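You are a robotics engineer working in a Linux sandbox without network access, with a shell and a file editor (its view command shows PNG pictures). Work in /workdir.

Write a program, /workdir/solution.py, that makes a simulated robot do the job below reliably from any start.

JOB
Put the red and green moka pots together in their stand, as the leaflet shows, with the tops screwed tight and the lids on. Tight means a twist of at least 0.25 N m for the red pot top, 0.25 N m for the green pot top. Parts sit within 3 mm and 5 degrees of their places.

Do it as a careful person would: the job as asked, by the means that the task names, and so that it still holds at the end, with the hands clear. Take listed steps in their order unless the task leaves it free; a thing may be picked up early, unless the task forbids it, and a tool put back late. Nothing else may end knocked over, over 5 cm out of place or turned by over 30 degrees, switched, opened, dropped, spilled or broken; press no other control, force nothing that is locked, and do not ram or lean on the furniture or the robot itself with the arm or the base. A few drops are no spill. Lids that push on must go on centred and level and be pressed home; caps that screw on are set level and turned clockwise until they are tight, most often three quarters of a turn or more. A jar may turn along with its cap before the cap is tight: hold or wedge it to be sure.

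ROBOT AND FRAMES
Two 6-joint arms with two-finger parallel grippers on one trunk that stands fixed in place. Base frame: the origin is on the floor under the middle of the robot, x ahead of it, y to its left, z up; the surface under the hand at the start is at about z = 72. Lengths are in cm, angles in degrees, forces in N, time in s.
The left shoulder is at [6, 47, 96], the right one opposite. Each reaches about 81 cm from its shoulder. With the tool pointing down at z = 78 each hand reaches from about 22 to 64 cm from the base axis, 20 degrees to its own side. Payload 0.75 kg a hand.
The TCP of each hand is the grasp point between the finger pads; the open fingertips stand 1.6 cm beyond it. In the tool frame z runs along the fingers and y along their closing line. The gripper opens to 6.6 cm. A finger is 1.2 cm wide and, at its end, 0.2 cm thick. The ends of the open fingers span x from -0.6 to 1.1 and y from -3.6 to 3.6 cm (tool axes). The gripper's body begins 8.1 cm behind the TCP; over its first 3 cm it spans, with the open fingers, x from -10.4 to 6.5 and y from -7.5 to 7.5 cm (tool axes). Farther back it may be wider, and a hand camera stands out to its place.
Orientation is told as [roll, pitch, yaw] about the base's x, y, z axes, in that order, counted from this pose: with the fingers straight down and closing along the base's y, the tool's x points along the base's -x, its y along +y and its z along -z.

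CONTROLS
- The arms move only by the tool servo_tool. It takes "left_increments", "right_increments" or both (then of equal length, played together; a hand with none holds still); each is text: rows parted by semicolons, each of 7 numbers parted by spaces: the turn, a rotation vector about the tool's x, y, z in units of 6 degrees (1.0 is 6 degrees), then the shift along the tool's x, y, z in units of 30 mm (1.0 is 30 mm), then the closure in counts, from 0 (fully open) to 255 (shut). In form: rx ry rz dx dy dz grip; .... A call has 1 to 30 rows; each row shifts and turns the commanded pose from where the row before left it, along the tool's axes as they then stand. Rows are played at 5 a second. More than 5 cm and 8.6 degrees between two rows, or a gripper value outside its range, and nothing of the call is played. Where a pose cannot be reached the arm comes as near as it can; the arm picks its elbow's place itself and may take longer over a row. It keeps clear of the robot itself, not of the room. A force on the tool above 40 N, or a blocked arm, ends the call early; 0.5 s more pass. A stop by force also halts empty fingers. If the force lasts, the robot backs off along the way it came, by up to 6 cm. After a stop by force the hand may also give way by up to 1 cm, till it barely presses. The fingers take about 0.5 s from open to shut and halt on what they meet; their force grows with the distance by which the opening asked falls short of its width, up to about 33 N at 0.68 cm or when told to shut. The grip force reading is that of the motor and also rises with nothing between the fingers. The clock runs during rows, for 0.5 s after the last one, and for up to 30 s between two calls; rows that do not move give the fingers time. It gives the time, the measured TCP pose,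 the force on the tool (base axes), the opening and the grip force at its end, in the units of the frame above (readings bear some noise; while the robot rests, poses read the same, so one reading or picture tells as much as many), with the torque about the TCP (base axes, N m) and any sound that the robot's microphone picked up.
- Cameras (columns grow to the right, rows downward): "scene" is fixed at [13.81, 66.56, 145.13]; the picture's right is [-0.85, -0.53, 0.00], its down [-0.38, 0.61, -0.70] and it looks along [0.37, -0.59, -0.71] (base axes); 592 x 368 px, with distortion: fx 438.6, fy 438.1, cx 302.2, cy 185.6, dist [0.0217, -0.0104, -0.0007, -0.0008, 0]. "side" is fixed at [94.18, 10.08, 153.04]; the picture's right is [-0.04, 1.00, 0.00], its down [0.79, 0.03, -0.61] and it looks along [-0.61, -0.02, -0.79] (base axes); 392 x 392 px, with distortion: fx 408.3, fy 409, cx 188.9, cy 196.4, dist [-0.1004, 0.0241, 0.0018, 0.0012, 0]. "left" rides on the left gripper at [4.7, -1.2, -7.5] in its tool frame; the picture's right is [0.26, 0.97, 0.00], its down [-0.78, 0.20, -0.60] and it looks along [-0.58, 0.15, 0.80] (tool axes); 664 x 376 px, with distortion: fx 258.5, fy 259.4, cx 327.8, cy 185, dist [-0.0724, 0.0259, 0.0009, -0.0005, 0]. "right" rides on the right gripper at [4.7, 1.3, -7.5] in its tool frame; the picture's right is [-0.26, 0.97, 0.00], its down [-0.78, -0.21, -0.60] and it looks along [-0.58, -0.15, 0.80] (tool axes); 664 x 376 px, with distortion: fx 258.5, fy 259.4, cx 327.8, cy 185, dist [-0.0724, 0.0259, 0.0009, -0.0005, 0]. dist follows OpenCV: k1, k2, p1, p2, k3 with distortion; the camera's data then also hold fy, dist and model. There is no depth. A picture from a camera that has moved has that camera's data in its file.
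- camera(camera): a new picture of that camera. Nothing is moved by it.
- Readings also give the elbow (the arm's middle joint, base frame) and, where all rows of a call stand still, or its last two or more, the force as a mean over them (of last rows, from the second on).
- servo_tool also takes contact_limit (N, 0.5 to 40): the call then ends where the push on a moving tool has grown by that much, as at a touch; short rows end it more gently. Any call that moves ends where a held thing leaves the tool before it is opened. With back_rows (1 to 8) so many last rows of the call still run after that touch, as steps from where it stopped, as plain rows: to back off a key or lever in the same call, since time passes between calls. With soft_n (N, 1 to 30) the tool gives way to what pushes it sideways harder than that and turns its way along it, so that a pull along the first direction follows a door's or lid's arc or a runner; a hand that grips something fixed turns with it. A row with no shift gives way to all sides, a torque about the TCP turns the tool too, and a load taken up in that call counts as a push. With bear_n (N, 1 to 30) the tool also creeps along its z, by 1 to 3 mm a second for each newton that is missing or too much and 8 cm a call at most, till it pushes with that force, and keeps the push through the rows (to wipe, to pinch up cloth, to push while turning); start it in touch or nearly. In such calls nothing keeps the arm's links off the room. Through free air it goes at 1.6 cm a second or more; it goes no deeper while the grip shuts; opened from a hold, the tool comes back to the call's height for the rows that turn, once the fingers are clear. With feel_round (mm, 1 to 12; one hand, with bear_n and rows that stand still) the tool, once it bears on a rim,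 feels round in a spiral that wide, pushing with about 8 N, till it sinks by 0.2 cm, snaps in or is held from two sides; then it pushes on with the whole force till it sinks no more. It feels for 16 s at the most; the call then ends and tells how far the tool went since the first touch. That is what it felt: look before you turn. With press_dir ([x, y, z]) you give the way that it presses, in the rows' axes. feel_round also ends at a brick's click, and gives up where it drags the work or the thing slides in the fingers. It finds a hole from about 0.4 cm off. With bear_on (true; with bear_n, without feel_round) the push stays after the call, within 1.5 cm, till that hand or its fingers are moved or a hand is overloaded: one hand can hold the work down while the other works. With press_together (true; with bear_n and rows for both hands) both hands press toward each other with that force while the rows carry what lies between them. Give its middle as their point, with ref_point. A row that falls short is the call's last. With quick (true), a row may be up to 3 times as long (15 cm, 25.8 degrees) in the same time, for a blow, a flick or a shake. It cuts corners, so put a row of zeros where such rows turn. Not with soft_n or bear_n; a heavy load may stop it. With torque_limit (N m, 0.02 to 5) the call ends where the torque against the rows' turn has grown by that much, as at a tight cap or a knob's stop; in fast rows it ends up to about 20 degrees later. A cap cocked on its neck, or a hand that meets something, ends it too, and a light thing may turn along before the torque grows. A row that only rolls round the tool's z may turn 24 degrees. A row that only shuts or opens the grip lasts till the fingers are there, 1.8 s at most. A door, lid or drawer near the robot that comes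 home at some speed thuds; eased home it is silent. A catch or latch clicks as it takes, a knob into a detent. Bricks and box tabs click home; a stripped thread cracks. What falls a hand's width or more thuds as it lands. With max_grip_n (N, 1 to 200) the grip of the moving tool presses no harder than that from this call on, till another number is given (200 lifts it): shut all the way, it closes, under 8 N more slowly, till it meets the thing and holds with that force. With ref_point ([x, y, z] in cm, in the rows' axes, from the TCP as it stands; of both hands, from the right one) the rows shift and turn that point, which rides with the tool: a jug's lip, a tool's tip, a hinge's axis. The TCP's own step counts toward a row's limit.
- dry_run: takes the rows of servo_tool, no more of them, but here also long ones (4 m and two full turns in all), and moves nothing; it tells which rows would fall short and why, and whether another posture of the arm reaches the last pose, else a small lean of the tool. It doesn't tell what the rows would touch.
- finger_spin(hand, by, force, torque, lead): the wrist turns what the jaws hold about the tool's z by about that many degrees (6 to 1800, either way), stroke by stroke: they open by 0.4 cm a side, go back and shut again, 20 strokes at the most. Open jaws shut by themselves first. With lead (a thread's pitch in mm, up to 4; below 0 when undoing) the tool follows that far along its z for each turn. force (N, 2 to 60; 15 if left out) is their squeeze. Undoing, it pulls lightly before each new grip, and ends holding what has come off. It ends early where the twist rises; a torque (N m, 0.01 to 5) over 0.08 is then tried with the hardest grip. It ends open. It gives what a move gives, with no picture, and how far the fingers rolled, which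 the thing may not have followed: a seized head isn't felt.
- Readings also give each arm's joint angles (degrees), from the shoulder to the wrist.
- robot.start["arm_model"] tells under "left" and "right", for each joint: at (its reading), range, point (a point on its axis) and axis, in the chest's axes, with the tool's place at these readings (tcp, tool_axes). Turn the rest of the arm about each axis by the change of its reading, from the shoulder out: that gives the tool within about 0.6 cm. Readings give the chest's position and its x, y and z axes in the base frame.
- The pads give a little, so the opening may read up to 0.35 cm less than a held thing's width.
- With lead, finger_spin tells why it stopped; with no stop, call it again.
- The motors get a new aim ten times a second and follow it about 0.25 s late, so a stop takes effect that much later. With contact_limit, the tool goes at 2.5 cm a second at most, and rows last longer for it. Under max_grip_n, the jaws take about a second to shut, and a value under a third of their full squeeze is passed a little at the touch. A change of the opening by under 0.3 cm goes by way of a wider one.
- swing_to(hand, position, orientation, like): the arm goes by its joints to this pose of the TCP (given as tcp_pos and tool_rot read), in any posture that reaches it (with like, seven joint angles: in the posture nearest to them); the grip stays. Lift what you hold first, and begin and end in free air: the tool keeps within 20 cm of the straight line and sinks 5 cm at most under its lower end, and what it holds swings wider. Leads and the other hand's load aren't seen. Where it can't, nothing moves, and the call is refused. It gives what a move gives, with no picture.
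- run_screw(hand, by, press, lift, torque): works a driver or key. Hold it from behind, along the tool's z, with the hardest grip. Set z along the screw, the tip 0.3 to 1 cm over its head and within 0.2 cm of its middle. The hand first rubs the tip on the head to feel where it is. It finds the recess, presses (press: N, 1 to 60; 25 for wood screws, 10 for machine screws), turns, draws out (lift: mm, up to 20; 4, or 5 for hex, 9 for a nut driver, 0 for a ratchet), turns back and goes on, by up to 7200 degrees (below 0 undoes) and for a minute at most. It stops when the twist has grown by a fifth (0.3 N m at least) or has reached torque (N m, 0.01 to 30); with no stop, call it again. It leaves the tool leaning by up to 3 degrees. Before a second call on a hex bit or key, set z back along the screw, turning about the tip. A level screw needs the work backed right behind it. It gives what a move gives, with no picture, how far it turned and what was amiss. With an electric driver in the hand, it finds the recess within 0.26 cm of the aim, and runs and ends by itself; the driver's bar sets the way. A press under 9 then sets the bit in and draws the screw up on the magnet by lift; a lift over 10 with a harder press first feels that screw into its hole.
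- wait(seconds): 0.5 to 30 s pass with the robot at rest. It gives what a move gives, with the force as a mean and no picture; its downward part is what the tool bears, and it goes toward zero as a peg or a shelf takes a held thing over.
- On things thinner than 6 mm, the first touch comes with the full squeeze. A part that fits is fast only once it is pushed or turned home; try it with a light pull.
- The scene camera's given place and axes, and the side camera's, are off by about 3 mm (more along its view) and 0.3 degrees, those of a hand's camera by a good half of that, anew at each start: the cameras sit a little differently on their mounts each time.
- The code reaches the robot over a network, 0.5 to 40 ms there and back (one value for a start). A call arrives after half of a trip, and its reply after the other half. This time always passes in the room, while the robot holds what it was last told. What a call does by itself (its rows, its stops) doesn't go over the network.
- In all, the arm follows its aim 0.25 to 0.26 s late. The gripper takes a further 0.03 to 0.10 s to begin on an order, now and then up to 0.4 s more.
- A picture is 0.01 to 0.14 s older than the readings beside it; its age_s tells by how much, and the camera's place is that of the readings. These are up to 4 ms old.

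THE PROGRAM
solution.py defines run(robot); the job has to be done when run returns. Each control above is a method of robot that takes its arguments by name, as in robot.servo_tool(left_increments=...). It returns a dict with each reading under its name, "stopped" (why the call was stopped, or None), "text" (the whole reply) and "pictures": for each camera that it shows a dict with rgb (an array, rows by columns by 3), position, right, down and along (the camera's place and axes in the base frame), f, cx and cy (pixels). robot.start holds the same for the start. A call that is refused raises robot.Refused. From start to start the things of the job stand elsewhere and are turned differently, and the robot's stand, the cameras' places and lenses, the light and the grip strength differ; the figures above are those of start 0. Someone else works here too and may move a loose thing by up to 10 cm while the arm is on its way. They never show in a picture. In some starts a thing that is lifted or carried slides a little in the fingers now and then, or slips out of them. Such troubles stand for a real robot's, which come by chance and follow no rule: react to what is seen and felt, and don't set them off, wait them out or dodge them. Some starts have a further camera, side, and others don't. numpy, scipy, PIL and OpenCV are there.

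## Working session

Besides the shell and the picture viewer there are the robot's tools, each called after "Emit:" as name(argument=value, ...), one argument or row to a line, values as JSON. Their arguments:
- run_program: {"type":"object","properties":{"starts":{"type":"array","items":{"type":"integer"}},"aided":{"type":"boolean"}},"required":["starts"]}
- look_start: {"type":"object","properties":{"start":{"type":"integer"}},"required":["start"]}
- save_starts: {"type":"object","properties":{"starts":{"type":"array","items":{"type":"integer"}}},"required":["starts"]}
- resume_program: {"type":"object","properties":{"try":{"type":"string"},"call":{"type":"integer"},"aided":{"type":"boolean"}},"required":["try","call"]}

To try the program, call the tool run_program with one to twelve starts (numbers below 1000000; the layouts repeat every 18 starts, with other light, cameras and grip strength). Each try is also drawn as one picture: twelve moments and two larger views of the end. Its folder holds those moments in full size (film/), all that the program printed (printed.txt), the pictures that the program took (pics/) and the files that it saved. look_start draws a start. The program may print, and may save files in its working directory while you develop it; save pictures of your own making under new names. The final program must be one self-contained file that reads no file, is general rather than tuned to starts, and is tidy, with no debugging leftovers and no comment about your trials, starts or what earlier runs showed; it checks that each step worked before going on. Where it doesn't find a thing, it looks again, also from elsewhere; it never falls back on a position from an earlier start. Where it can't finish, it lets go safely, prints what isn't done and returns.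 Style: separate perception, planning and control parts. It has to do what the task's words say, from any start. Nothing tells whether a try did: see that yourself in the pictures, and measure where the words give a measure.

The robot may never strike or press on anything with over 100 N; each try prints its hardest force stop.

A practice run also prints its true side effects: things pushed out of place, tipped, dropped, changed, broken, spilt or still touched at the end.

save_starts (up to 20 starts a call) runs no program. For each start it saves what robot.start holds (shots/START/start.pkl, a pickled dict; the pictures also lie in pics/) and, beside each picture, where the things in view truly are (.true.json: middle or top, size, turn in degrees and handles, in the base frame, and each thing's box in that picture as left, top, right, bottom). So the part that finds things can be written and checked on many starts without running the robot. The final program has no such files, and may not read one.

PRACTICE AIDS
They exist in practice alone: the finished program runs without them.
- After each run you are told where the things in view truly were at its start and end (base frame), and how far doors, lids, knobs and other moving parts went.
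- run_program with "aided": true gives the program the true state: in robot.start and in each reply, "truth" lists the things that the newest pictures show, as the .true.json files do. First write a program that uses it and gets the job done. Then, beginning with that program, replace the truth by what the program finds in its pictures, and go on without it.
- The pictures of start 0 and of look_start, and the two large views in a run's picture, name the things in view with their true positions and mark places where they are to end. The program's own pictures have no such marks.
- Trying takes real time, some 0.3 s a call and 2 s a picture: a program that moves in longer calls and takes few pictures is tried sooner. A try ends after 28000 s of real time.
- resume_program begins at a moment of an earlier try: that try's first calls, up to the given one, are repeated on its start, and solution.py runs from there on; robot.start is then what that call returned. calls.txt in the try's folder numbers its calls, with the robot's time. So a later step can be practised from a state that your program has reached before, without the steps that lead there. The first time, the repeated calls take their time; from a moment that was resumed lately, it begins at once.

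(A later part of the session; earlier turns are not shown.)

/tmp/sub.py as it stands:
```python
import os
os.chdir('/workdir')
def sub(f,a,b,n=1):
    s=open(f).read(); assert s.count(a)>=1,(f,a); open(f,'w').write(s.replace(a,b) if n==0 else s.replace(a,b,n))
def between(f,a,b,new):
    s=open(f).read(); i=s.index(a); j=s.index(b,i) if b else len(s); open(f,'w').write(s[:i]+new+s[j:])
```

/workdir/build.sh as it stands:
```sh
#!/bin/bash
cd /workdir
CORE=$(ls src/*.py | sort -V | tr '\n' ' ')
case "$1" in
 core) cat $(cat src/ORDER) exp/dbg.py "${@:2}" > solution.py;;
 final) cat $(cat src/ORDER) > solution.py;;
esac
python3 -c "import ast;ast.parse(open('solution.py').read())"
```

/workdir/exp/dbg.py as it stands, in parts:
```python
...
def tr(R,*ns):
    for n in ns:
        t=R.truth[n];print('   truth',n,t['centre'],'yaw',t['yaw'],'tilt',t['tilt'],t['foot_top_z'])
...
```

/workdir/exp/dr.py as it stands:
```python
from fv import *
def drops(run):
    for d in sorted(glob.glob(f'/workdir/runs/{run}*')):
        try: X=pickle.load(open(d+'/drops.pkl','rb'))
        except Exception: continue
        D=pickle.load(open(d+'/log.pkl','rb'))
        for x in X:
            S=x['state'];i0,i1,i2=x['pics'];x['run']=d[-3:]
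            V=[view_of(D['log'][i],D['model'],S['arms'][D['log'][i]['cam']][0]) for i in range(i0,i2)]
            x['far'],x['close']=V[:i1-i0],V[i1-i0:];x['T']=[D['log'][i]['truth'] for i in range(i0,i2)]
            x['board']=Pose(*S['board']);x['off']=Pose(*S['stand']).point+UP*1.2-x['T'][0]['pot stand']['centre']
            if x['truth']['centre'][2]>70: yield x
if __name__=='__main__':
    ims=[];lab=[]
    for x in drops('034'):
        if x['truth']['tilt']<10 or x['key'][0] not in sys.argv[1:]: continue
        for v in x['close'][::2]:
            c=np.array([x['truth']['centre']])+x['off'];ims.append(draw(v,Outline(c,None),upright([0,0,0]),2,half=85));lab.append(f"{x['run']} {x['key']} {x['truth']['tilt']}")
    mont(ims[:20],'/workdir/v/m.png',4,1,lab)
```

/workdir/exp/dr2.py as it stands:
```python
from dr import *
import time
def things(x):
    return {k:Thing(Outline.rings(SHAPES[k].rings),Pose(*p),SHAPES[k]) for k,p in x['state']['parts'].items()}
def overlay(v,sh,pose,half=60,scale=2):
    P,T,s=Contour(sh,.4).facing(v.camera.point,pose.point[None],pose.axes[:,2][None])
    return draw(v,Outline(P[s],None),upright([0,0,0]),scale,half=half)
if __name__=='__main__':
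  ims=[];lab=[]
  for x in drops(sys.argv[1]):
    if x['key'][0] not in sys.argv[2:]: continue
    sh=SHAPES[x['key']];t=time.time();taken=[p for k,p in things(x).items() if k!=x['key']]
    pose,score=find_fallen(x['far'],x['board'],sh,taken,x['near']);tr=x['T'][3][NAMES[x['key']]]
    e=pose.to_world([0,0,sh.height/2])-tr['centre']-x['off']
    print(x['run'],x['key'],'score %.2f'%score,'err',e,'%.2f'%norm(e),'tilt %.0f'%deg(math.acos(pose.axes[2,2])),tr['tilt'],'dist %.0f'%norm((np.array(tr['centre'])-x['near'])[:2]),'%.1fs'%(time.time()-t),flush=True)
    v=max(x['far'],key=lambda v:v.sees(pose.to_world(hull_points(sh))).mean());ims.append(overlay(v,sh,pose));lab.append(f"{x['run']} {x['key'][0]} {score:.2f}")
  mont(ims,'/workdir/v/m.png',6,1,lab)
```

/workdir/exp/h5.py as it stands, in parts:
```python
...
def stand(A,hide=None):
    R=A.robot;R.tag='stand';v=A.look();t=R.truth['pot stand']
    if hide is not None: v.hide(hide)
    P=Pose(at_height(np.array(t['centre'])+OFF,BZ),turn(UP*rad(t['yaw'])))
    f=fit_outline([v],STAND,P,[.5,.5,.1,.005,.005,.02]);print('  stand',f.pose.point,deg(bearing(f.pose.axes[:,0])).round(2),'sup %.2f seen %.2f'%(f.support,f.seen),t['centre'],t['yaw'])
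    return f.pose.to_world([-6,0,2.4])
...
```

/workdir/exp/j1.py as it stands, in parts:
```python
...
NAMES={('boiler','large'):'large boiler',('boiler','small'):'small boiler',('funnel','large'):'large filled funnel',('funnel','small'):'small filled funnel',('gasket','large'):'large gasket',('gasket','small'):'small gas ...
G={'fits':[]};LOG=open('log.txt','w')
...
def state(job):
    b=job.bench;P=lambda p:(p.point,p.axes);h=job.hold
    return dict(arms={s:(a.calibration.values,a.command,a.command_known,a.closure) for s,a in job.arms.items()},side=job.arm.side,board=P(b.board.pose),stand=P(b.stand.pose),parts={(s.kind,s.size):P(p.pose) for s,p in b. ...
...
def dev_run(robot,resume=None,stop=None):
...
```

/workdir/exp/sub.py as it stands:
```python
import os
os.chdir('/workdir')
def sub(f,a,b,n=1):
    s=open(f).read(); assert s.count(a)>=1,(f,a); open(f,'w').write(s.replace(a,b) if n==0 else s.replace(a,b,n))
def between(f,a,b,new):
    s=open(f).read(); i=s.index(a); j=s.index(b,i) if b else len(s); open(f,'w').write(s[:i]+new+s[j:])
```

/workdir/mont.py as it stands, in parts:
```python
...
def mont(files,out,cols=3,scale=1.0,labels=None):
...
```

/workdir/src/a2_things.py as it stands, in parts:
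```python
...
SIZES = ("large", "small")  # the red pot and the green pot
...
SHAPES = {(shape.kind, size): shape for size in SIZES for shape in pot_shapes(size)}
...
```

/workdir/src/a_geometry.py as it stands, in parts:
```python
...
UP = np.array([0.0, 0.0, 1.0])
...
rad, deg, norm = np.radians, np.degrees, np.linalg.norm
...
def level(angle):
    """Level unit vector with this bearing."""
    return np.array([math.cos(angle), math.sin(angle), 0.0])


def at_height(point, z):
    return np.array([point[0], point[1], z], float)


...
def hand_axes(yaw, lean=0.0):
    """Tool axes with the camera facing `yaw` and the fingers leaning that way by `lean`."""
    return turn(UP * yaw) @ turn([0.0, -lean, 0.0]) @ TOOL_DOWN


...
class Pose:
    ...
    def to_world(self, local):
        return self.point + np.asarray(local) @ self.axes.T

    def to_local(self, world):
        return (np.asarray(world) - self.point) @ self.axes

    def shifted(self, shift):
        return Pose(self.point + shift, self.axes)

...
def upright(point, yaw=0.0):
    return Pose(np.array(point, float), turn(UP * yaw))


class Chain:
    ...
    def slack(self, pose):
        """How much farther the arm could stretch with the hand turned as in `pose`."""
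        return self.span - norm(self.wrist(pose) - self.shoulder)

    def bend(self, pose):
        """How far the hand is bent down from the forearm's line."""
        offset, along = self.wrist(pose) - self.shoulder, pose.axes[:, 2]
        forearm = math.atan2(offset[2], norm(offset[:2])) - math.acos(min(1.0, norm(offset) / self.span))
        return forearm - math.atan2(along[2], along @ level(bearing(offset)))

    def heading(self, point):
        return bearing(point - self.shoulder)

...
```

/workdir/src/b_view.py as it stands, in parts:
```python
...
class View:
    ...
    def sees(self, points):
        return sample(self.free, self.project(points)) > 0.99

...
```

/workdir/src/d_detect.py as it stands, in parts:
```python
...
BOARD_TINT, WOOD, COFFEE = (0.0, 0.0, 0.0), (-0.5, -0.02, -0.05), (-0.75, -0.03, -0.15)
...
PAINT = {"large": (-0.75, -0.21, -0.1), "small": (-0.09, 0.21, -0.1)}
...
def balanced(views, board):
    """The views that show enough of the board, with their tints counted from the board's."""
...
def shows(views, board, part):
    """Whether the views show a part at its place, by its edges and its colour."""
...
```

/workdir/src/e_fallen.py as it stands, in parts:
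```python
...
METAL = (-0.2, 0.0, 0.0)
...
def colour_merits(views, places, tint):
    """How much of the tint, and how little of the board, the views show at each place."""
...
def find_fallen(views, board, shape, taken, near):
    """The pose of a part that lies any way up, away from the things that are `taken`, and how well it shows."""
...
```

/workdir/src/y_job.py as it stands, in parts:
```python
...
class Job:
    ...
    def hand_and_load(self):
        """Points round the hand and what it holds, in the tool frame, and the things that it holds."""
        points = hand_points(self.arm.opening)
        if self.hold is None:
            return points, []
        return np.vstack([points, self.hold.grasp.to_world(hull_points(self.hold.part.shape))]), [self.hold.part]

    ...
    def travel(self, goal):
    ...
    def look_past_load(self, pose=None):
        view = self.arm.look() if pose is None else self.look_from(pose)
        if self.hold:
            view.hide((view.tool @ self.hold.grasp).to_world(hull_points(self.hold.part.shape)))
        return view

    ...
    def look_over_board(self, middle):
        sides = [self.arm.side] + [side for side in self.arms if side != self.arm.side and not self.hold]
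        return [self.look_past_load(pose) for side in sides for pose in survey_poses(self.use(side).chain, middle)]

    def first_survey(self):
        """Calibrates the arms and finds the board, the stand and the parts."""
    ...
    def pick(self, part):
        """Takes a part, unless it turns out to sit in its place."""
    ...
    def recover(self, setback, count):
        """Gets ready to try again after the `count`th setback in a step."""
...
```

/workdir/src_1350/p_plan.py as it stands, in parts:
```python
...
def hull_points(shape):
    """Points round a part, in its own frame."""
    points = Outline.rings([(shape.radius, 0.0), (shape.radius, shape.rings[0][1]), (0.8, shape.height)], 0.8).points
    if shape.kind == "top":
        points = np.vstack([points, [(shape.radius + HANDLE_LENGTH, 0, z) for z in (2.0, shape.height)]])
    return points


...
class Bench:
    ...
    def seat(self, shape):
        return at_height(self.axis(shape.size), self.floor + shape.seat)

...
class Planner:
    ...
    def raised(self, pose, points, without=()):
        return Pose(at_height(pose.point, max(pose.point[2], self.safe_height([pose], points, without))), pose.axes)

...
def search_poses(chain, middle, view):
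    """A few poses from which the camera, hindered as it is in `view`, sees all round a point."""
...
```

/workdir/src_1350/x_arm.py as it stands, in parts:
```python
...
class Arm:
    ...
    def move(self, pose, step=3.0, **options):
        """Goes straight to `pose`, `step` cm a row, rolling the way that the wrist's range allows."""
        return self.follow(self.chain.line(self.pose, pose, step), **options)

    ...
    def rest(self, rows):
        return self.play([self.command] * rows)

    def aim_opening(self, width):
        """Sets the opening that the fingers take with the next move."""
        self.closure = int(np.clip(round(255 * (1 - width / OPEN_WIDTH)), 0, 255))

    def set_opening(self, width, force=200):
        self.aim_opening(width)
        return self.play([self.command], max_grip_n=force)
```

View /workdir/v/m.png

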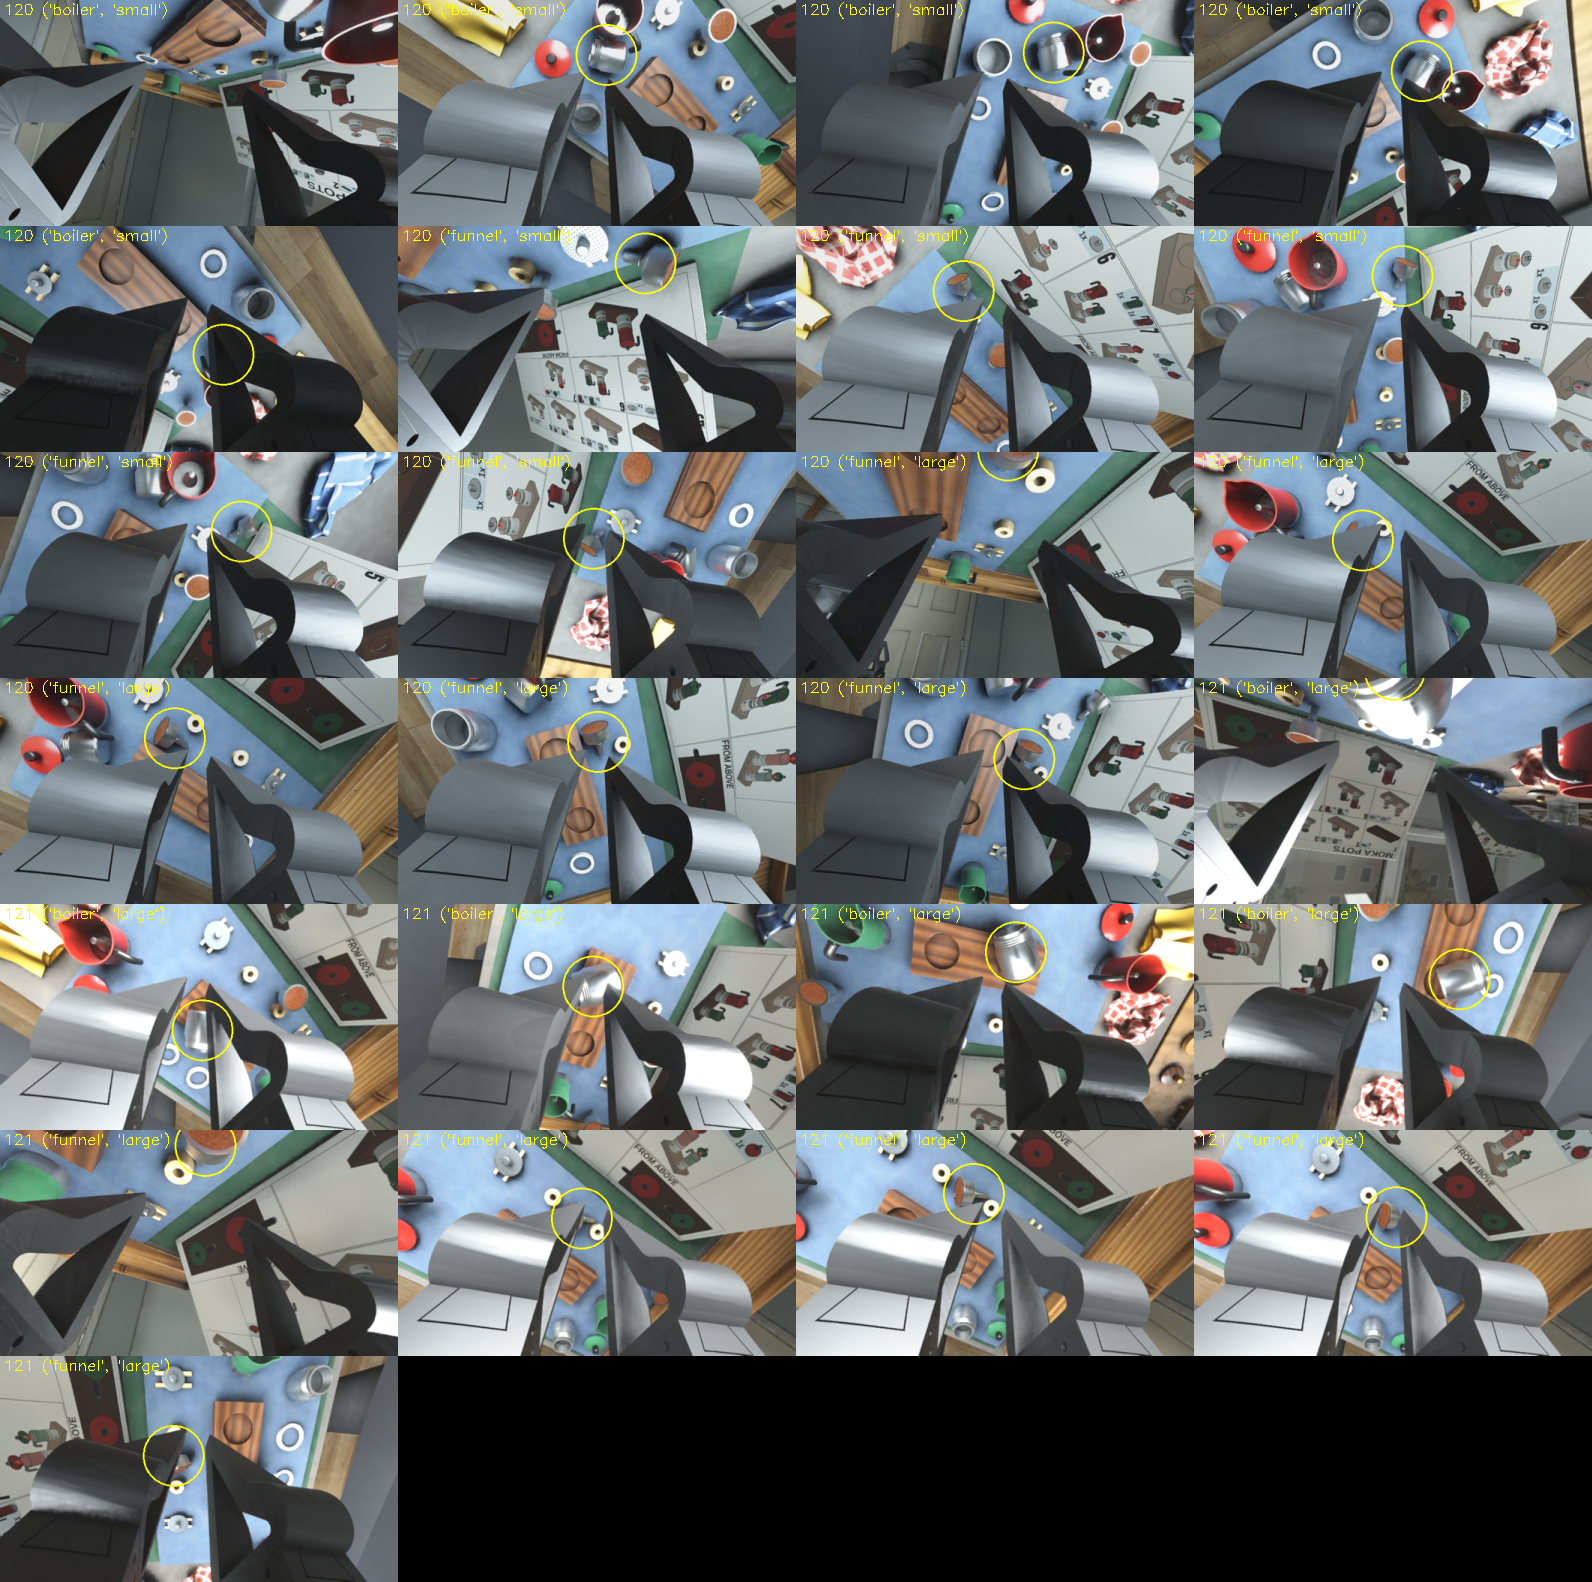

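```bash
cd /workdir && python3 - <<'E'
import sys;sys.path.insert(0,'exp')
from sub import *
between('src/e_fallen.py','def find_fallen','    axes, contour =','''def find_fallen(views, board, shape, places):
    """The pose of a part that lies any way up, about one of the places, and how well it shows."""
    views, random = balanced(views, board), np.random.default_rng(0)
    tint, mark = {"boiler": (METAL, 0.5), "funnel": (COFFEE, 1.0), "top": (PAINT[shape.size], 0.6)}[shape.kind]
    places = random.choice(places[np.argsort(-colour_merits(views, places, tint))[:1000]], 12000)
''')
E
cd exp && cat > dr3.py <<'E'
from dr2 import *
ims=[];lab=[];out={}
for x in drops(sys.argv[1]):
    if x['key'][0] not in sys.argv[2:]: continue
    sh=SHAPES[x['key']];t=time.time();tr=x['truth'];c=tr['centre']+x['off']
    V=[v for v,T in zip(x['far']+x['close'],x['T']) if T[NAMES[x['key']]]['centre']==tr['centre']]
    pose,score=find_fallen(V,x['board'],sh,c+np.random.uniform(-3,3,(3000,3)))
    e=pose.to_world([0,0,sh.height/2])-c
    print(x['run'],x['key'],len(V),'score %.2f'%score,'err',e,'%.2f'%norm(e),'tilt %.0f'%deg(math.acos(pose.axes[2,2])),tr['tilt'],'%.1fs'%(time.time()-t),flush=True)
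    v=max(x['close'],key=lambda v:v.sees(pose.to_world(hull_points(sh))).mean());ims.append(overlay(v,sh,pose,80));lab.append(f"{x['run']} {x['key'][0]} {score:.2f}")
mont(ims,'/workdir/v/m.png',5,1,lab)
E
timeout 500 python3 dr3.py 034 boiler funnel top
```

```text
120 ('boiler', 'small') 9 score 0.28 err [-0.05 -0.79 -0.89] 1.19 tilt 60 90 3.0s
120 ('funnel', 'small') 9 score 0.23 err [ 0.92  1.36 -1.34] 2.12 tilt 63 65 2.8s
120 ('funnel', 'large') 9 score 0.33 err [0.01 0.06 0.1 ] 0.12 tilt 65 65 3.1s
120 ('top', 'large') 9 score 0.33 err [0.99 0.12 1.16] 1.53 tilt 64 63 3.5s
120 ('top', 'small') 9 score 0.26 err [-0.09  1.46  0.38] 1.51 tilt 91 89 3.3s
121 ('boiler', 'large') 9 score 0.17 err [0.47 0.23 0.18] 0.55 tilt 26 73 3.2s
121 ('funnel', 'large') 9 score 0.28 err [0.01 0.13 0.1 ] 0.16 tilt 65 65 2.9s
121 ('top', 'large') 9 score 0.33 err [1.05 0.91 0.71] 1.57 tilt 89 89 3.7s
121 ('boiler', 'small') 9 score 0.35 err [-0.17 -0.06  0.15] 0.23 tilt 38 38 3.0s
121 ('funnel', 'small') 9 score 0.43 err [0.4  0.14 0.05] 0.43 tilt 4 0 2.8s
121 ('top', 'small') 9 score 0.29 err [-0.94  1.1  -0.89] 1.70 tilt 89 90 3.1s
124 ('funnel', 'large') 9 score 0.32 err [0.13 0.02 0.07] 0.15 tilt 65 65 3.0s
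124 ('boiler', 'small') 9 score 0.15 err [-1.33 -0.44 -0.6 ] 1.53 tilt 163 90 2.9s
124 ('top', 'large') 9 score 0.39 err [-1.46 -0.57 -0.35] 1.61 tilt 19 19 3.4s
124 ('funnel', 'small') 9 score 0.18 err [ 2.25  0.28 -0.59] 2.34 tilt 98 180 2.6s
124 ('top', 'small') 9 score 0.22 err [ 0.75 -0.52 -0.08] 0.92 tilt 86 86 3.0s
125 ('top', 'small') 9 score 0.37 err [1.57 0.58 0.07] 1.68 tilt 1 0 3.0s
125 ('boiler', 'large') 9 score 0.44 err [-0.08  0.02  0.2 ] 0.21 tilt 1 0 3.0s
125 ('funnel', 'small') 9 score 0.19 err [ 4.22 -0.67 -2.71] 5.06 tilt 7 81 2.9s
127 ('boiler', 'large') 9 score 0.18 err [-0.38 -0.34 -2.7 ] 2.75 tilt 80 90 3.0s
127 ('funnel', 'small') 9 score 0.19 err [ 1.29 -1.94 -1.63] 2.85 tilt 19 74 2.6s
127 ('top', 'large') 9 score 0.34 err [ 1.24 -0.3   0.55] 1.39 tilt 89 89 3.3s
```

View /workdir/v/m.png

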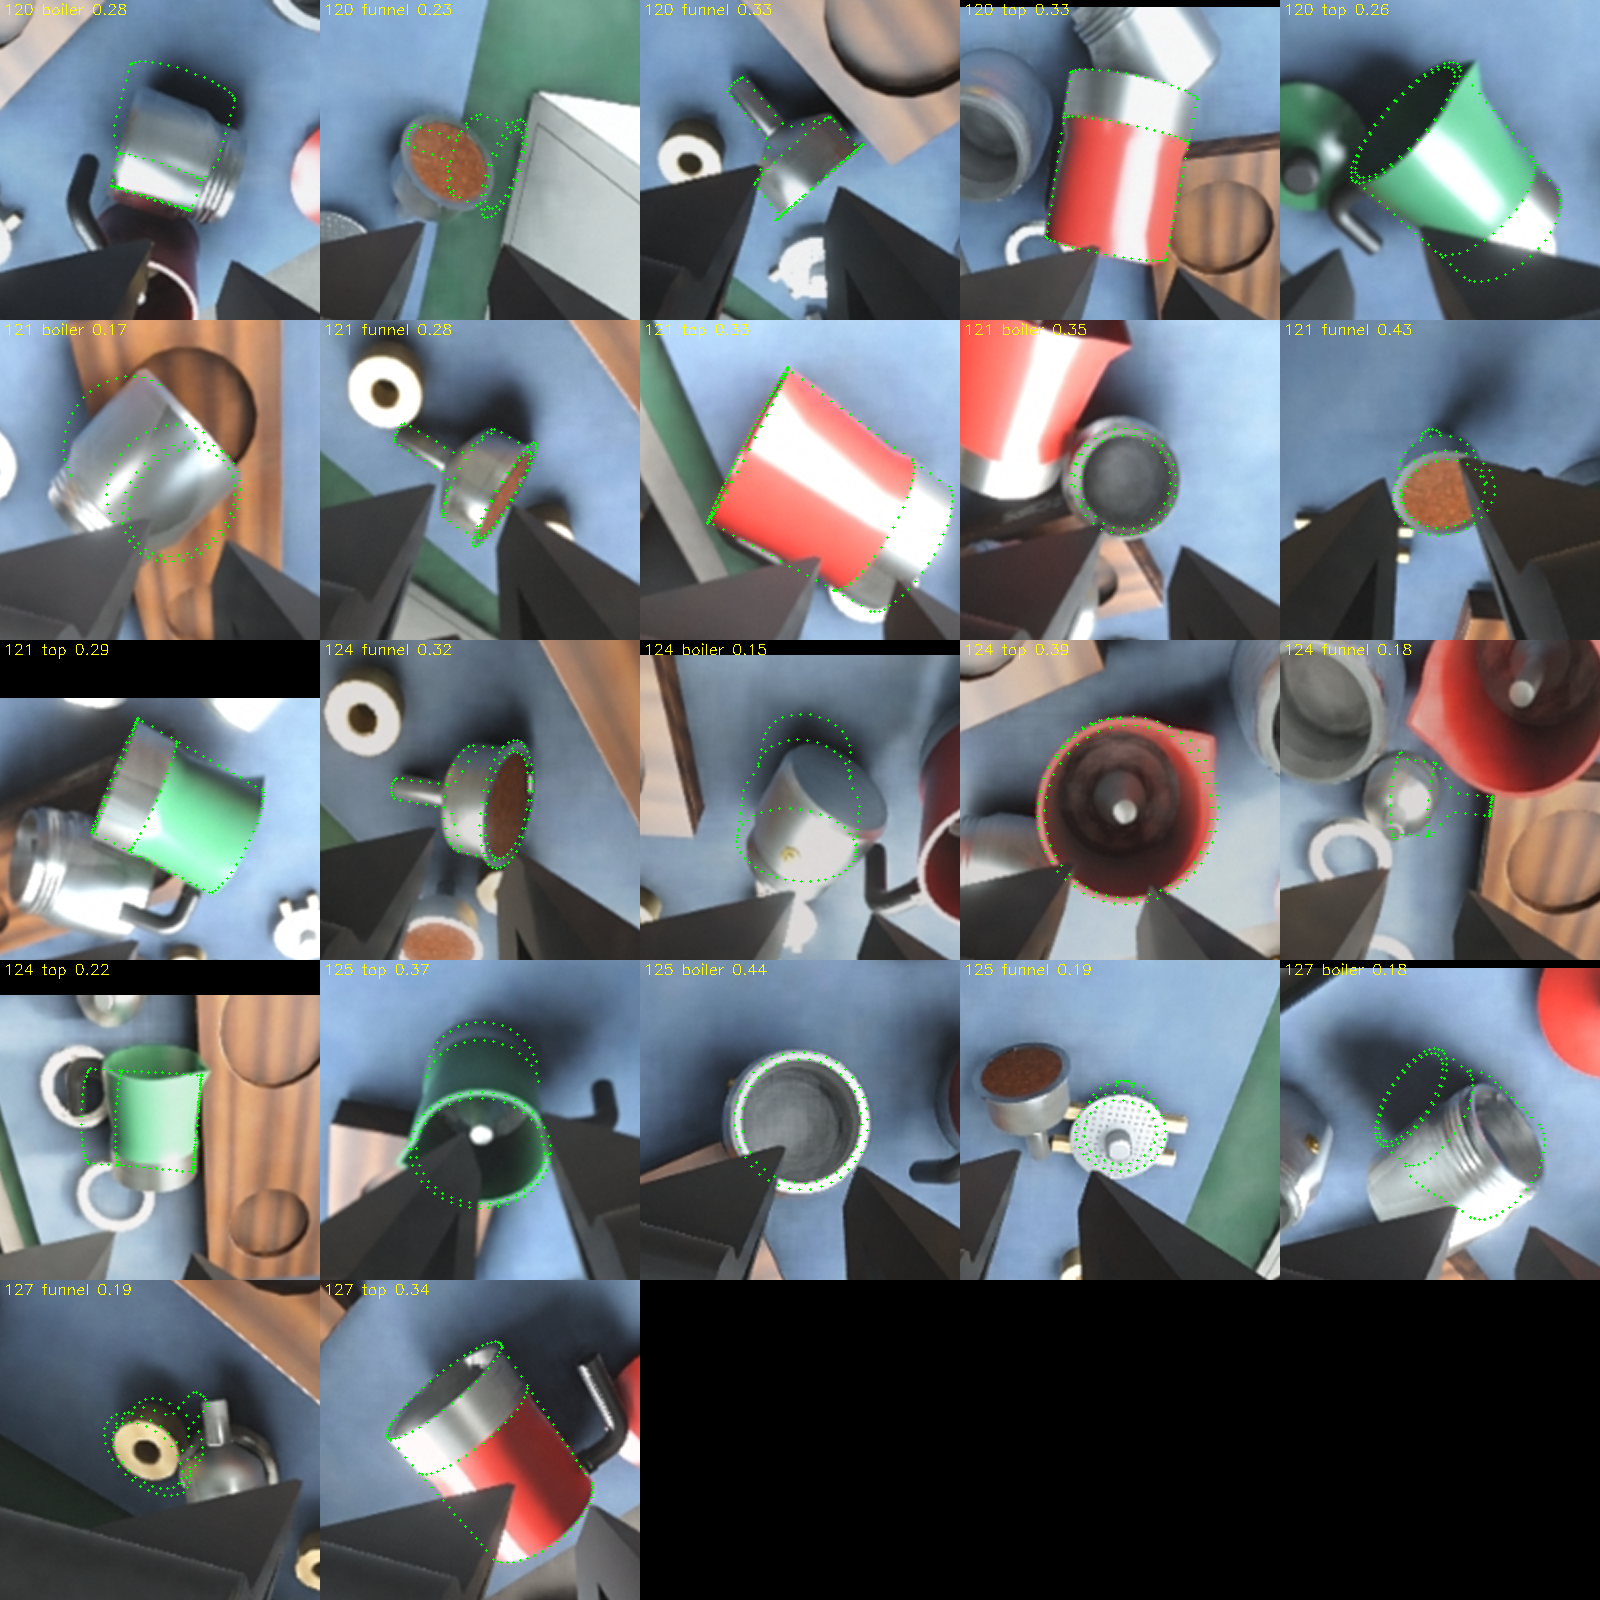

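```bash
cd /workdir && cat > exp/drop2.py <<'E'
# drop parts, then photograph the whole board
def fumble(job,rng,lo=50,hi=62):
    A=job.arm;h=job.hold;part=h.part;b=job.bench;kind=part.shape.kind
    s=rng.uniform(0,1)**2;aim=part.pose.point*(1-s)+b.seat(part.shape)*s
    aim=b.board.pose.to_world(np.clip(b.board.pose.to_local(aim),[-17,-9,0],[17,6,0]))
    lean=rad(rng.uniform(lo,hi)) if kind!='funnel' else h.move.lean+rad(rng.uniform(8,25))
    if kind!='funnel': lean=np.clip(h.move.lean-lean,rad(-42),1)
    best=None
    for _ in range(60):
        yaw=A.chain.heading(aim)+rad(rng.uniform(-130,130))
        p=job.planner.raised(Pose(at_height(aim,b.floor+5),hand_axes(yaw,lean)),*job.hand_and_load())
        if A.chain.slack(p.shifted(UP*8))>2 and 25<deg(A.chain.bend(p))<112: best=p;break
        aim=aim-0.3*level(A.chain.heading(aim))
    if best: job.travel(best);A.move(best.shifted(-UP*1.2),.5)
    part.pose=A.pose@h.grasp;job.hold=None;A.set_opening(6.6);A.rest(8);A.move(A.pose.shifted(UP*6),1.5);A.aim_opening(1.5)
def work(job):
    job.first_survey();R=G['R'];rng=np.random.default_rng(int(abs(job.bench.stand.pose.point[0])*1000));b=job.bench;G['drops']=[]
    keys=[('funnel','large'),('funnel','small'),('boiler',SIZES[rng.integers(2)]),('top',SIZES[rng.integers(2)])]
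    for key in keys:
        part=b.parts[SHAPES[key]]
        try:
            try: job.pick(part)
            except Setback as e:
                job.recover(e,1);job.pick(part)
            fumble(job,rng);A=job.arm
            point=at_height(part.pose.point,b.floor)
            poses=search_poses(A.chain,point,job.look_past_load());i0=len(R.log)
            for q in poses: job.look_past_load(q)
            t=R.truth[NAMES[key]];print(key,'from',part.pose.point.round(0),t['centre'],t['tilt'])
            G['drops'].append(dict(key=key,near=point,pics=list(range(i0,len(R.log)))))
            part.pose=upright(at_height(t['centre'],b.floor+1))
        except (Setback,Impasse) as e:
            print('skip',key,e)
            if job.hold: job.hold=None;job.arm.set_opening(6.6)
    i0=len(R.log);job.look_over_board(b.board.pose.point)
    for x in G['drops']: x.update(all=list(range(i0,len(R.log))),truth=R.truth[NAMES[x['key']]],state=copy.deepcopy(state(job)))
    pickle.dump(G['drops'],open('drops.pkl','wb'))
Job.work=work
Job.left_undone=lambda j:['experiment']
def run(robot): dev_run(robot)
E
./build.sh core exp/j1.py exp/drop2.py
```

```text
(no output)
```

Emit:
run_program(
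  starts=[122,123,126,128,129,130,131],
  aided=true,
)

```text
start 122: the program ran to its end; ended at 332 s after 226 calls; force stops 0; side effects: none; picture: runs/035_start122/film.png
truly, at the start (base frame, cm): pot stand middle [47.6, 11.9, 74.4], turned 86.0 degrees; large boiler middle [34.0, 30.7, 76.3], turned -90.0 degrees; large filled funnel middle [57.7, 38.7, 75.9], turned -178.0 degrees; large gasket middle [34.0, 12.5, 73.6], turned -90.0 degrees; large filter plate middle [56.5, 31.0, 74.5], turned -90.0 degrees; red pot lid middle [34.8, 40.7, 74.7], turned 116.0 degrees; small boiler middle [36.1, 2.2, 75.9], turned -13.0 degrees; small filled funnel middle [43.2, 26.7, 75.5], turned 115.0 degrees; small gasket middle [31.7, 23.2, 73.6], turned -118.0 degrees; small filter plate middle [56.5, 3.0, 74.5], turned -90.0 degrees; green pot lid middle [34.0, -6.0, 74.7], turned -90.0 degrees; red pot top middle [47.5, 40.0, 76.9], turned 54.0 degrees; green pot top middle [51.9, -5.4, 76.4], turned -18.0 degrees; moka parts board middle [45.0, 17.0, 73.4], turned -90.0 degrees; walnut divider middle [37.7, -22.5, 73.0], turned -90.0 degrees
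truly, at the end (base frame, cm): pot stand middle [47.6, 11.9, 74.4], turned 86.0 degrees; large boiler middle [39.3, 15.5, 76.2], turned 81.0 degrees; large filled funnel middle [52.7, 34.8, 74.7], turned 34.0 degrees; large gasket middle [34.0, 12.5, 73.6], turned -90.0 degrees; large filter plate middle [56.5, 31.0, 74.5], turned -90.0 degrees; red pot lid middle [34.8, 40.7, 74.7], turned 116.0 degrees; small boiler middle [36.1, 2.2, 75.9], turned -13.0 degrees; small filled funnel middle [42.7, 26.6, 74.6], turned 178.0 degrees; small gasket middle [31.7, 23.2, 73.6], turned -118.0 degrees; small filter plate middle [56.5, 3.0, 74.5], turned -90.0 degrees; green pot lid middle [34.0, -6.0, 74.7], turned -90.0 degrees; red pot top middle [47.5, 40.0, 76.9], turned 54.0 degrees; green pot top middle [48.3, 5.5, 79.1], turned 123.0 degrees; yellow bar cloth middle [35.4, 55.4, 74.1]; red napkin middle [51.1, 54.2, 73.6]; walnut divider middle [37.7, -22.5, 73.0], turned -90.0 degrees
('funnel', 'large') from [54. 32. 77.] [52.7, 34.8, 74.7] 65
('funnel', 'small') from [44. 28. 75.] [42.7, 26.6, 74.6] 65
('boiler', 'large') from [36. 22. 78.] [39.3, 15.5, 76.2] 90
('top', 'small') from [45.  2. 79.] [48.3, 5.5, 79.1] 79
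Not done: experiment
calls 226 pics 72 t 331.9 real 239

start 123: the program ran to its end; ended at 339 s after 236 calls; force stops 0; side effects: none; picture: runs/035_start123/film.png
truly, at the start (base frame, cm): pot stand middle [40.5, 17.0, 74.4], turned -90.0 degrees; large boiler middle [29.0, 30.7, 76.3], turned -90.0 degrees; large filled funnel middle [49.1, 20.6, 75.9], turned 68.0 degrees; large gasket middle [28.0, 14.0, 73.6], turned 29.0 degrees; large filter plate middle [51.5, 31.0, 74.5], turned -90.0 degrees; red pot lid middle [26.1, 42.7, 74.7], turned -2.0 degrees; small boiler middle [29.0, 3.3, 75.9], turned -90.0 degrees; small filled funnel middle [35.5, 2.7, 75.5], turned -87.0 degrees; small gasket middle [29.0, 21.5, 73.6], turned -90.0 degrees; small filter plate middle [51.5, 3.0, 74.5], turned -90.0 degrees; green pot lid middle [27.9, -5.7, 74.7], turned -104.0 degrees; red pot top middle [42.9, 36.3, 76.9], turned 86.0 degrees; green pot top middle [46.6, -5.6, 76.4], turned 24.0 degrees; moka parts board middle [40.0, 17.0, 73.4], turned -90.0 degrees; walnut divider middle [32.7, -22.5, 73.0], turned -90.0 degrees; walnut divider middle [50.0, -22.5, 73.0], turned -90.0 degrees
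truly, at the end (base frame, cm): pot stand middle [40.5, 17.0, 74.4], turned -90.0 degrees; large boiler middle [29.0, 30.7, 76.3], turned -90.0 degrees; large filled funnel middle [38.0, 31.5, 75.9], turned 14.0 degrees; large gasket middle [28.0, 14.0, 73.6], turned 29.0 degrees; large filter plate middle [51.5, 31.0, 74.5], turned -90.0 degrees; red pot lid middle [26.1, 42.7, 74.7], turned -2.0 degrees; small boiler middle [33.5, -1.6, 75.8], turned 109.0 degrees; small filled funnel middle [30.8, 7.9, 75.5], turned -48.0 degrees; small gasket middle [29.0, 21.5, 73.6], turned -90.0 degrees; small filter plate middle [51.6, 3.0, 74.5], turned -90.0 degrees; green pot lid middle [27.9, -5.7, 74.7], turned -104.0 degrees; red pot top middle [42.9, 36.3, 76.9], turned 86.0 degrees; green pot top middle [48.3, 2.4, 75.9], turned -165.0 degrees; yellow bar cloth middle [30.4, 55.4, 74.1]; red napkin middle [46.1, 54.2, 73.6]; walnut divider middle [32.7, -22.5, 73.0], turned -90.0 degrees
('funnel', 'large') from [43. 21. 77.] [38.0, 31.5, 75.9] 180
('funnel', 'small') from [40.  6. 77.] [30.9, 7.8, 75.5] 180
('boiler', 'small') from [36.  7. 81.] [33.5, -1.6, 75.8] 90
('top', 'small') from [42.  5. 78.] [48.3, 2.4, 75.9] 89
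Not done: experiment
calls 236 pics 72 t 339.1 real 239

start 126: the program ran to its end; ended at 351 s after 238 calls; force stops 0; side effects: none; picture: runs/035_start126/film.png
truly, at the start (base frame, cm): pot stand middle [44.9, 9.1, 74.4], turned -90.0 degrees; large boiler middle [33.3, 22.7, 76.3], turned -90.0 degrees; large filled funnel middle [57.7, 32.9, 75.9], turned -165.0 degrees; large gasket middle [33.4, 4.5, 73.6], turned -90.0 degrees; large filter plate middle [55.8, 23.1, 74.5], turned -90.0 degrees; red pot lid middle [31.0, 32.5, 74.7], turned -89.0 degrees; small boiler middle [36.0, -4.4, 75.9], turned -176.0 degrees; small filled funnel middle [55.4, -13.8, 75.5], turned 5.0 degrees; small gasket middle [33.3, 13.5, 73.6], turned -90.0 degrees; small filter plate middle [55.9, -4.9, 74.5], turned -90.0 degrees; green pot lid middle [35.3, -14.2, 74.7], turned 121.0 degrees; red pot top middle [45.8, 30.1, 76.9], turned -180.0 degrees; green pot top middle [46.1, -11.9, 76.4], turned -180.0 degrees; moka parts board middle [44.4, 9.1, 73.4], turned -90.0 degrees; walnut divider middle [37.7, -32.5, 73.0], turned -90.0 degrees; yellow bar cloth middle [35.3, 45.5, 74.1]
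truly, at the end (base frame, cm): pot stand middle [44.9, 9.1, 74.4], turned -90.0 degrees; large boiler middle [41.1, 25.1, 76.3], turned 175.0 degrees; large filled funnel middle [54.5, 26.8, 74.7], turned 97.0 degrees; large gasket middle [33.4, 4.5, 73.6], turned -90.0 degrees; large filter plate middle [55.8, 23.1, 74.5], turned -90.0 degrees; red pot lid middle [31.0, 32.5, 74.7], turned -89.0 degrees; small boiler middle [36.0, -4.4, 75.9], turned -176.0 degrees; small filled funnel middle [52.5, -9.0, 74.6], turned 68.0 degrees; small gasket middle [33.3, 13.5, 73.6], turned -90.0 degrees; small filter plate middle [55.9, -4.9, 74.5], turned -90.0 degrees; green pot lid middle [35.3, -14.2, 74.7], turned 121.0 degrees; red pot top middle [44.1, 29.4, 77.0], turned 61.0 degrees; green pot top middle [46.1, -11.9, 76.4], turned -180.0 degrees; yellow bar cloth middle [35.3, 45.5, 74.1]; walnut divider middle [37.7, -32.5, 73.0], turned -90.0 degrees; red napkin middle [51.1, 44.3, 73.6]
('funnel', 'large') from [52. 26. 77.] [54.5, 26.8, 74.7] 65
('funnel', 'small') from [52. -7. 75.] [52.5, -9.0, 74.6] 65
('boiler', 'large') from [40. 25. 80.] [41.2, 25.0, 76.3] 0
('top', 'large') from [44. 31. 83.] [44.1, 29.4, 77.0] 2
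Not done: experiment
calls 238 pics 72 t 351.1 real 240

start 128: the program ran to its end; ended at 337 s after 234 calls; force stops 0; side effects: none; picture: runs/035_start128/film.png
truly, at the start (base frame, cm): pot stand middle [43.0, -2.2, 74.4], turned 87.0 degrees; large boiler middle [32.6, 12.9, 76.3], turned -91.0 degrees; large filled funnel middle [57.3, -7.9, 75.9], turned 125.0 degrees; large gasket middle [36.6, 21.9, 73.6], turned -100.0 degrees; large filter plate middle [55.1, 13.0, 74.5], turned -91.0 degrees; red pot lid middle [41.7, 14.0, 74.7], turned -177.0 degrees; small boiler middle [31.1, -10.5, 75.9], turned -55.0 degrees; small filled funnel middle [51.7, 0.6, 75.5], turned -69.0 degrees; small gasket middle [30.4, 3.5, 73.6], turned 92.0 degrees; small filter plate middle [54.9, -15.0, 74.5], turned -91.0 degrees; green pot lid middle [30.4, -22.0, 74.7], turned -173.0 degrees; red pot top middle [56.2, 20.6, 76.9], turned 172.0 degrees; green pot top middle [50.5, -24.0, 76.4], turned -17.0 degrees; moka parts board middle [43.5, -0.9, 73.4], turned -91.0 degrees; walnut divider middle [37.7, -42.5, 73.0], turned -90.0 degrees; yellow bar cloth middle [35.4, 35.4, 74.1]
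truly, at the end (base frame, cm): pot stand middle [43.0, -2.2, 74.4], turned 87.0 degrees; large boiler middle [33.5, 8.5, 76.3], turned -15.0 degrees; large filled funnel middle [51.4, -7.9, 74.7], turned 92.0 degrees; large gasket middle [36.6, 21.9, 73.6], turned -100.0 degrees; large filter plate middle [55.4, 13.9, 74.5], turned -89.0 degrees; red pot lid middle [41.7, 14.0, 74.7], turned -177.0 degrees; small boiler middle [31.1, -10.5, 75.9], turned -55.0 degrees; small filled funnel middle [51.3, 1.7, 74.6], turned -43.0 degrees; small gasket middle [30.4, 3.5, 73.6], turned 92.0 degrees; small filter plate middle [54.9, -15.0, 74.5], turned -91.0 degrees; green pot lid middle [30.4, -22.0, 74.7], turned -173.0 degrees; red pot top middle [50.1, 11.5, 76.5], turned 36.0 degrees; green pot top middle [50.5, -24.0, 76.4], turned -17.0 degrees; walnut divider middle [37.7, -42.5, 73.0], turned -90.0 degrees; yellow bar cloth middle [35.4, 35.4, 74.1]; red napkin middle [51.1, 34.2, 73.6]
('funnel', 'large') from [55. -8. 75.] [51.4, -7.9, 74.7] 65
('funnel', 'small') from [54.  2. 75.] [51.3, 1.7, 74.6] 65
('boiler', 'large') from [35.  9. 76.] [33.5, 8.5, 76.3] 0
('top', 'large') from [55.  7. 80.] [50.1, 11.5, 76.5] 98
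Not done: experiment
calls 234 pics 72 t 337.4 real 241

start 129: the program ran to its end; ended at 345 s after 224 calls; force stops 0; side effects: none; picture: runs/035_start129/film.png
truly, at the start (base frame, cm): pot stand middle [40.2, 12.5, 74.4], turned -89.0 degrees; large boiler middle [28.4, 26.0, 76.3], turned -89.0 degrees; large filled funnel middle [49.2, 8.0, 75.9], turned 37.0 degrees; large gasket middle [52.1, -8.7, 73.6], turned 132.0 degrees; large filter plate middle [50.9, 26.7, 74.5], turned -89.0 degrees; red pot lid middle [28.2, 35.3, 74.7], turned -89.0 degrees; small boiler middle [27.8, 4.9, 75.9], turned -59.0 degrees; small filled funnel middle [51.1, 17.7, 75.5], turned -89.0 degrees; small gasket middle [27.2, 13.4, 73.6], turned 28.0 degrees; small filter plate middle [51.5, -1.3, 74.5], turned -89.0 degrees; green pot lid middle [29.2, -10.7, 74.7], turned -89.0 degrees; red pot top middle [39.0, 32.2, 76.9], turned 0.0 degrees; green pot top middle [40.7, -5.9, 76.4], turned -116.0 degrees; walnut divider middle [32.7, -27.5, 73.0], turned -90.0 degrees; moka parts board middle [39.7, 12.5, 73.4], turned -89.0 degrees; walnut divider middle [50.0, -27.5, 73.0], turned -90.0 degrees
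truly, at the end (base frame, cm): pot stand middle [40.2, 12.5, 74.4], turned -89.0 degrees; large boiler middle [40.9, 16.7, 78.3], turned -145.0 degrees; large filled funnel middle [50.8, 14.8, 75.1], turned 45.0 degrees; large gasket middle [52.1, -8.7, 73.6], turned 132.0 degrees; large filter plate middle [50.9, 26.7, 74.5], turned -89.0 degrees; red pot lid middle [28.2, 35.3, 74.7], turned -89.0 degrees; small boiler middle [27.8, 4.9, 75.9], turned -59.0 degrees; small filled funnel middle [46.3, 11.7, 74.5], turned 15.0 degrees; small gasket middle [27.2, 13.4, 73.6], turned 28.0 degrees; small filter plate middle [51.5, -1.3, 74.5], turned -89.0 degrees; green pot lid middle [29.2, -10.7, 74.7], turned -89.0 degrees; red pot top middle [39.0, 32.2, 76.9], turned 0.0 degrees; green pot top middle [34.6, -1.8, 75.2], turned -19.0 degrees; yellow bar cloth middle [30.4, 50.4, 74.1]; red napkin middle [46.1, 49.2, 73.6]; walnut divider middle [32.7, -27.5, 73.0], turned -90.0 degrees
('funnel', 'large') from [47. 15. 78.] [50.1, 14.3, 74.7] 65
('funnel', 'small') from [46. 12. 80.] [46.4, 11.5, 74.6] 65
('boiler', 'large') from [39. 22. 79.] [40.9, 16.7, 78.3] 74
('top', 'small') from [39. -7. 76.] [34.6, -1.8, 75.2] 89
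Not done: experiment
calls 224 pics 72 t 344.7 real 240

start 130: the program ran to its end; ended at 355 s after 232 calls; force stops 0; side effects: none; picture: runs/035_start130/film.png
truly, at the start (base frame, cm): pot stand middle [40.5, 12.0, 74.4], turned -90.0 degrees; large boiler middle [26.4, 24.0, 76.3], turned 20.0 degrees; large filled funnel middle [51.5, 7.0, 75.9], turned -90.0 degrees; large gasket middle [29.8, 8.5, 73.6], turned -139.0 degrees; large filter plate middle [51.5, 26.0, 74.5], turned -90.0 degrees; red pot lid middle [26.9, 34.2, 74.7], turned 154.0 degrees; small boiler middle [54.6, -8.4, 75.9], turned 177.0 degrees; small filled funnel middle [51.5, 17.0, 75.5], turned -90.0 degrees; small gasket middle [29.0, 16.5, 73.6], turned -90.0 degrees; small filter plate middle [51.5, -2.0, 74.5], turned -90.0 degrees; green pot lid middle [26.0, -9.7, 74.7], turned 115.0 degrees; red pot top middle [40.4, 30.0, 76.9], turned -13.0 degrees; green pot top middle [37.8, -5.5, 76.4], turned -9.0 degrees; walnut divider middle [32.7, -27.5, 73.0], turned -90.0 degrees; walnut divider middle [50.0, -27.5, 73.0], turned -90.0 degrees; oak linen tray middle [54.2, -27.5, 73.8], turned -90.0 degrees
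truly, at the end (base frame, cm): pot stand middle [40.5, 12.0, 74.4], turned -90.0 degrees; large boiler middle [26.4, 24.0, 76.3], turned 20.0 degrees; large filled funnel middle [48.2, 9.4, 74.7], turned 0.0 degrees; large gasket middle [29.8, 8.5, 73.6], turned -139.0 degrees; large filter plate middle [51.5, 26.0, 74.5], turned -90.0 degrees; red pot lid middle [26.9, 34.2, 74.7], turned 154.0 degrees; small boiler middle [46.7, -5.1, 75.7], turned 75.0 degrees; small filled funnel middle [42.8, 7.9, 76.5], turned 158.0 degrees; small gasket middle [29.0, 16.5, 73.6], turned -90.0 degrees; small filter plate middle [51.5, -2.0, 74.5], turned -90.0 degrees; green pot lid middle [26.0, -9.7, 74.7], turned 115.0 degrees; red pot top middle [40.4, 30.0, 76.9], turned -13.0 degrees; green pot top middle [38.5, -0.5, 77.0], turned -81.0 degrees; yellow bar cloth middle [30.4, 50.4, 74.1]; red napkin middle [46.1, 49.2, 73.6]; walnut divider middle [32.7, -27.5, 73.0], turned -90.0 degrees
('funnel', 'large') from [51.  9. 76.] [48.2, 9.4, 74.7] 65
('funnel', 'small') from [42.  7. 77.] [42.8, 7.9, 76.5] 47
('boiler', 'small') from [50. -8. 77.] [46.7, -5.1, 75.7] 90
('top', 'small') from [43.  0. 79.] [38.5, -0.5, 77.0] 89
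Not done: experiment
calls 232 pics 72 t 355.4 real 259

start 131: the program ran to its end; ended at 457 s after 295 calls; force stops 0; side effects: none; picture: runs/035_start131/film.png
truly, at the start (base frame, cm): pot stand middle [45.5, 7.0, 74.4], turned -90.0 degrees; large boiler middle [31.4, 20.1, 76.3], turned 159.0 degrees; large filled funnel middle [55.9, -16.6, 75.9], turned 112.0 degrees; large gasket middle [34.0, 2.5, 73.6], turned -90.0 degrees; large filter plate middle [56.5, 21.0, 74.5], turned -90.0 degrees; red pot lid middle [34.1, 32.3, 74.7], turned 124.0 degrees; small boiler middle [34.0, -6.7, 75.9], turned -90.0 degrees; small filled funnel middle [59.1, 13.6, 75.5], turned 97.0 degrees; small gasket middle [36.1, 9.9, 73.6], turned 104.0 degrees; small filter plate middle [56.5, -7.0, 74.5], turned -90.0 degrees; green pot lid middle [34.0, -16.0, 74.7], turned -90.0 degrees; red pot top middle [51.9, 30.2, 76.9], turned -45.0 degrees; green pot top middle [45.0, -11.7, 76.4], turned 77.0 degrees; moka parts board middle [45.0, 7.0, 73.4], turned -90.0 degrees; walnut divider middle [37.7, -32.5, 73.0], turned -90.0 degrees; walnut divider middle [55.0, -32.5, 73.0], turned -90.0 degrees
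truly, at the end (base frame, cm): pot stand middle [45.5, 7.0, 74.4], turned -90.0 degrees; large boiler middle [31.4, 20.1, 76.3], turned 159.0 degrees; large filled funnel middle [55.4, -11.0, 74.7], turned -5.0 degrees; large gasket middle [34.0, 2.5, 73.6], turned -90.0 degrees; large filter plate middle [56.5, 21.0, 74.5], turned -90.0 degrees; red pot lid middle [34.1, 32.3, 74.7], turned 124.0 degrees; small boiler middle [36.9, -11.6, 75.7], turned -92.0 degrees; small filled funnel middle [58.1, 16.4, 75.5], turned -162.0 degrees; small gasket middle [36.1, 9.9, 73.6], turned 104.0 degrees; small filter plate middle [56.5, -7.0, 74.5], turned -90.0 degrees; green pot lid middle [34.0, -16.0, 74.7], turned -90.0 degrees; red pot top middle [51.9, 30.2, 76.9], turned -45.0 degrees; green pot top middle [49.9, -8.2, 75.2], turned -153.0 degrees; yellow bar cloth middle [35.4, 45.4, 74.1]; walnut divider middle [37.7, -32.5, 73.0], turned -90.0 degrees; red napkin middle [51.1, 44.2, 73.6]
('funnel', 'large') from [ 56. -11.  76.] [53.7, -10.4, 74.7] 65
skip ('funnel', 'small') the small funnel can't be found
('boiler', 'small') from [41. -4. 78.] [36.9, -11.6, 75.7] 90
('top', 'small') from [ 47. -14.  77.] [49.9, -8.2, 75.2] 89
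Not done: experiment
calls 295 pics 115 t 457.4 real 318
```

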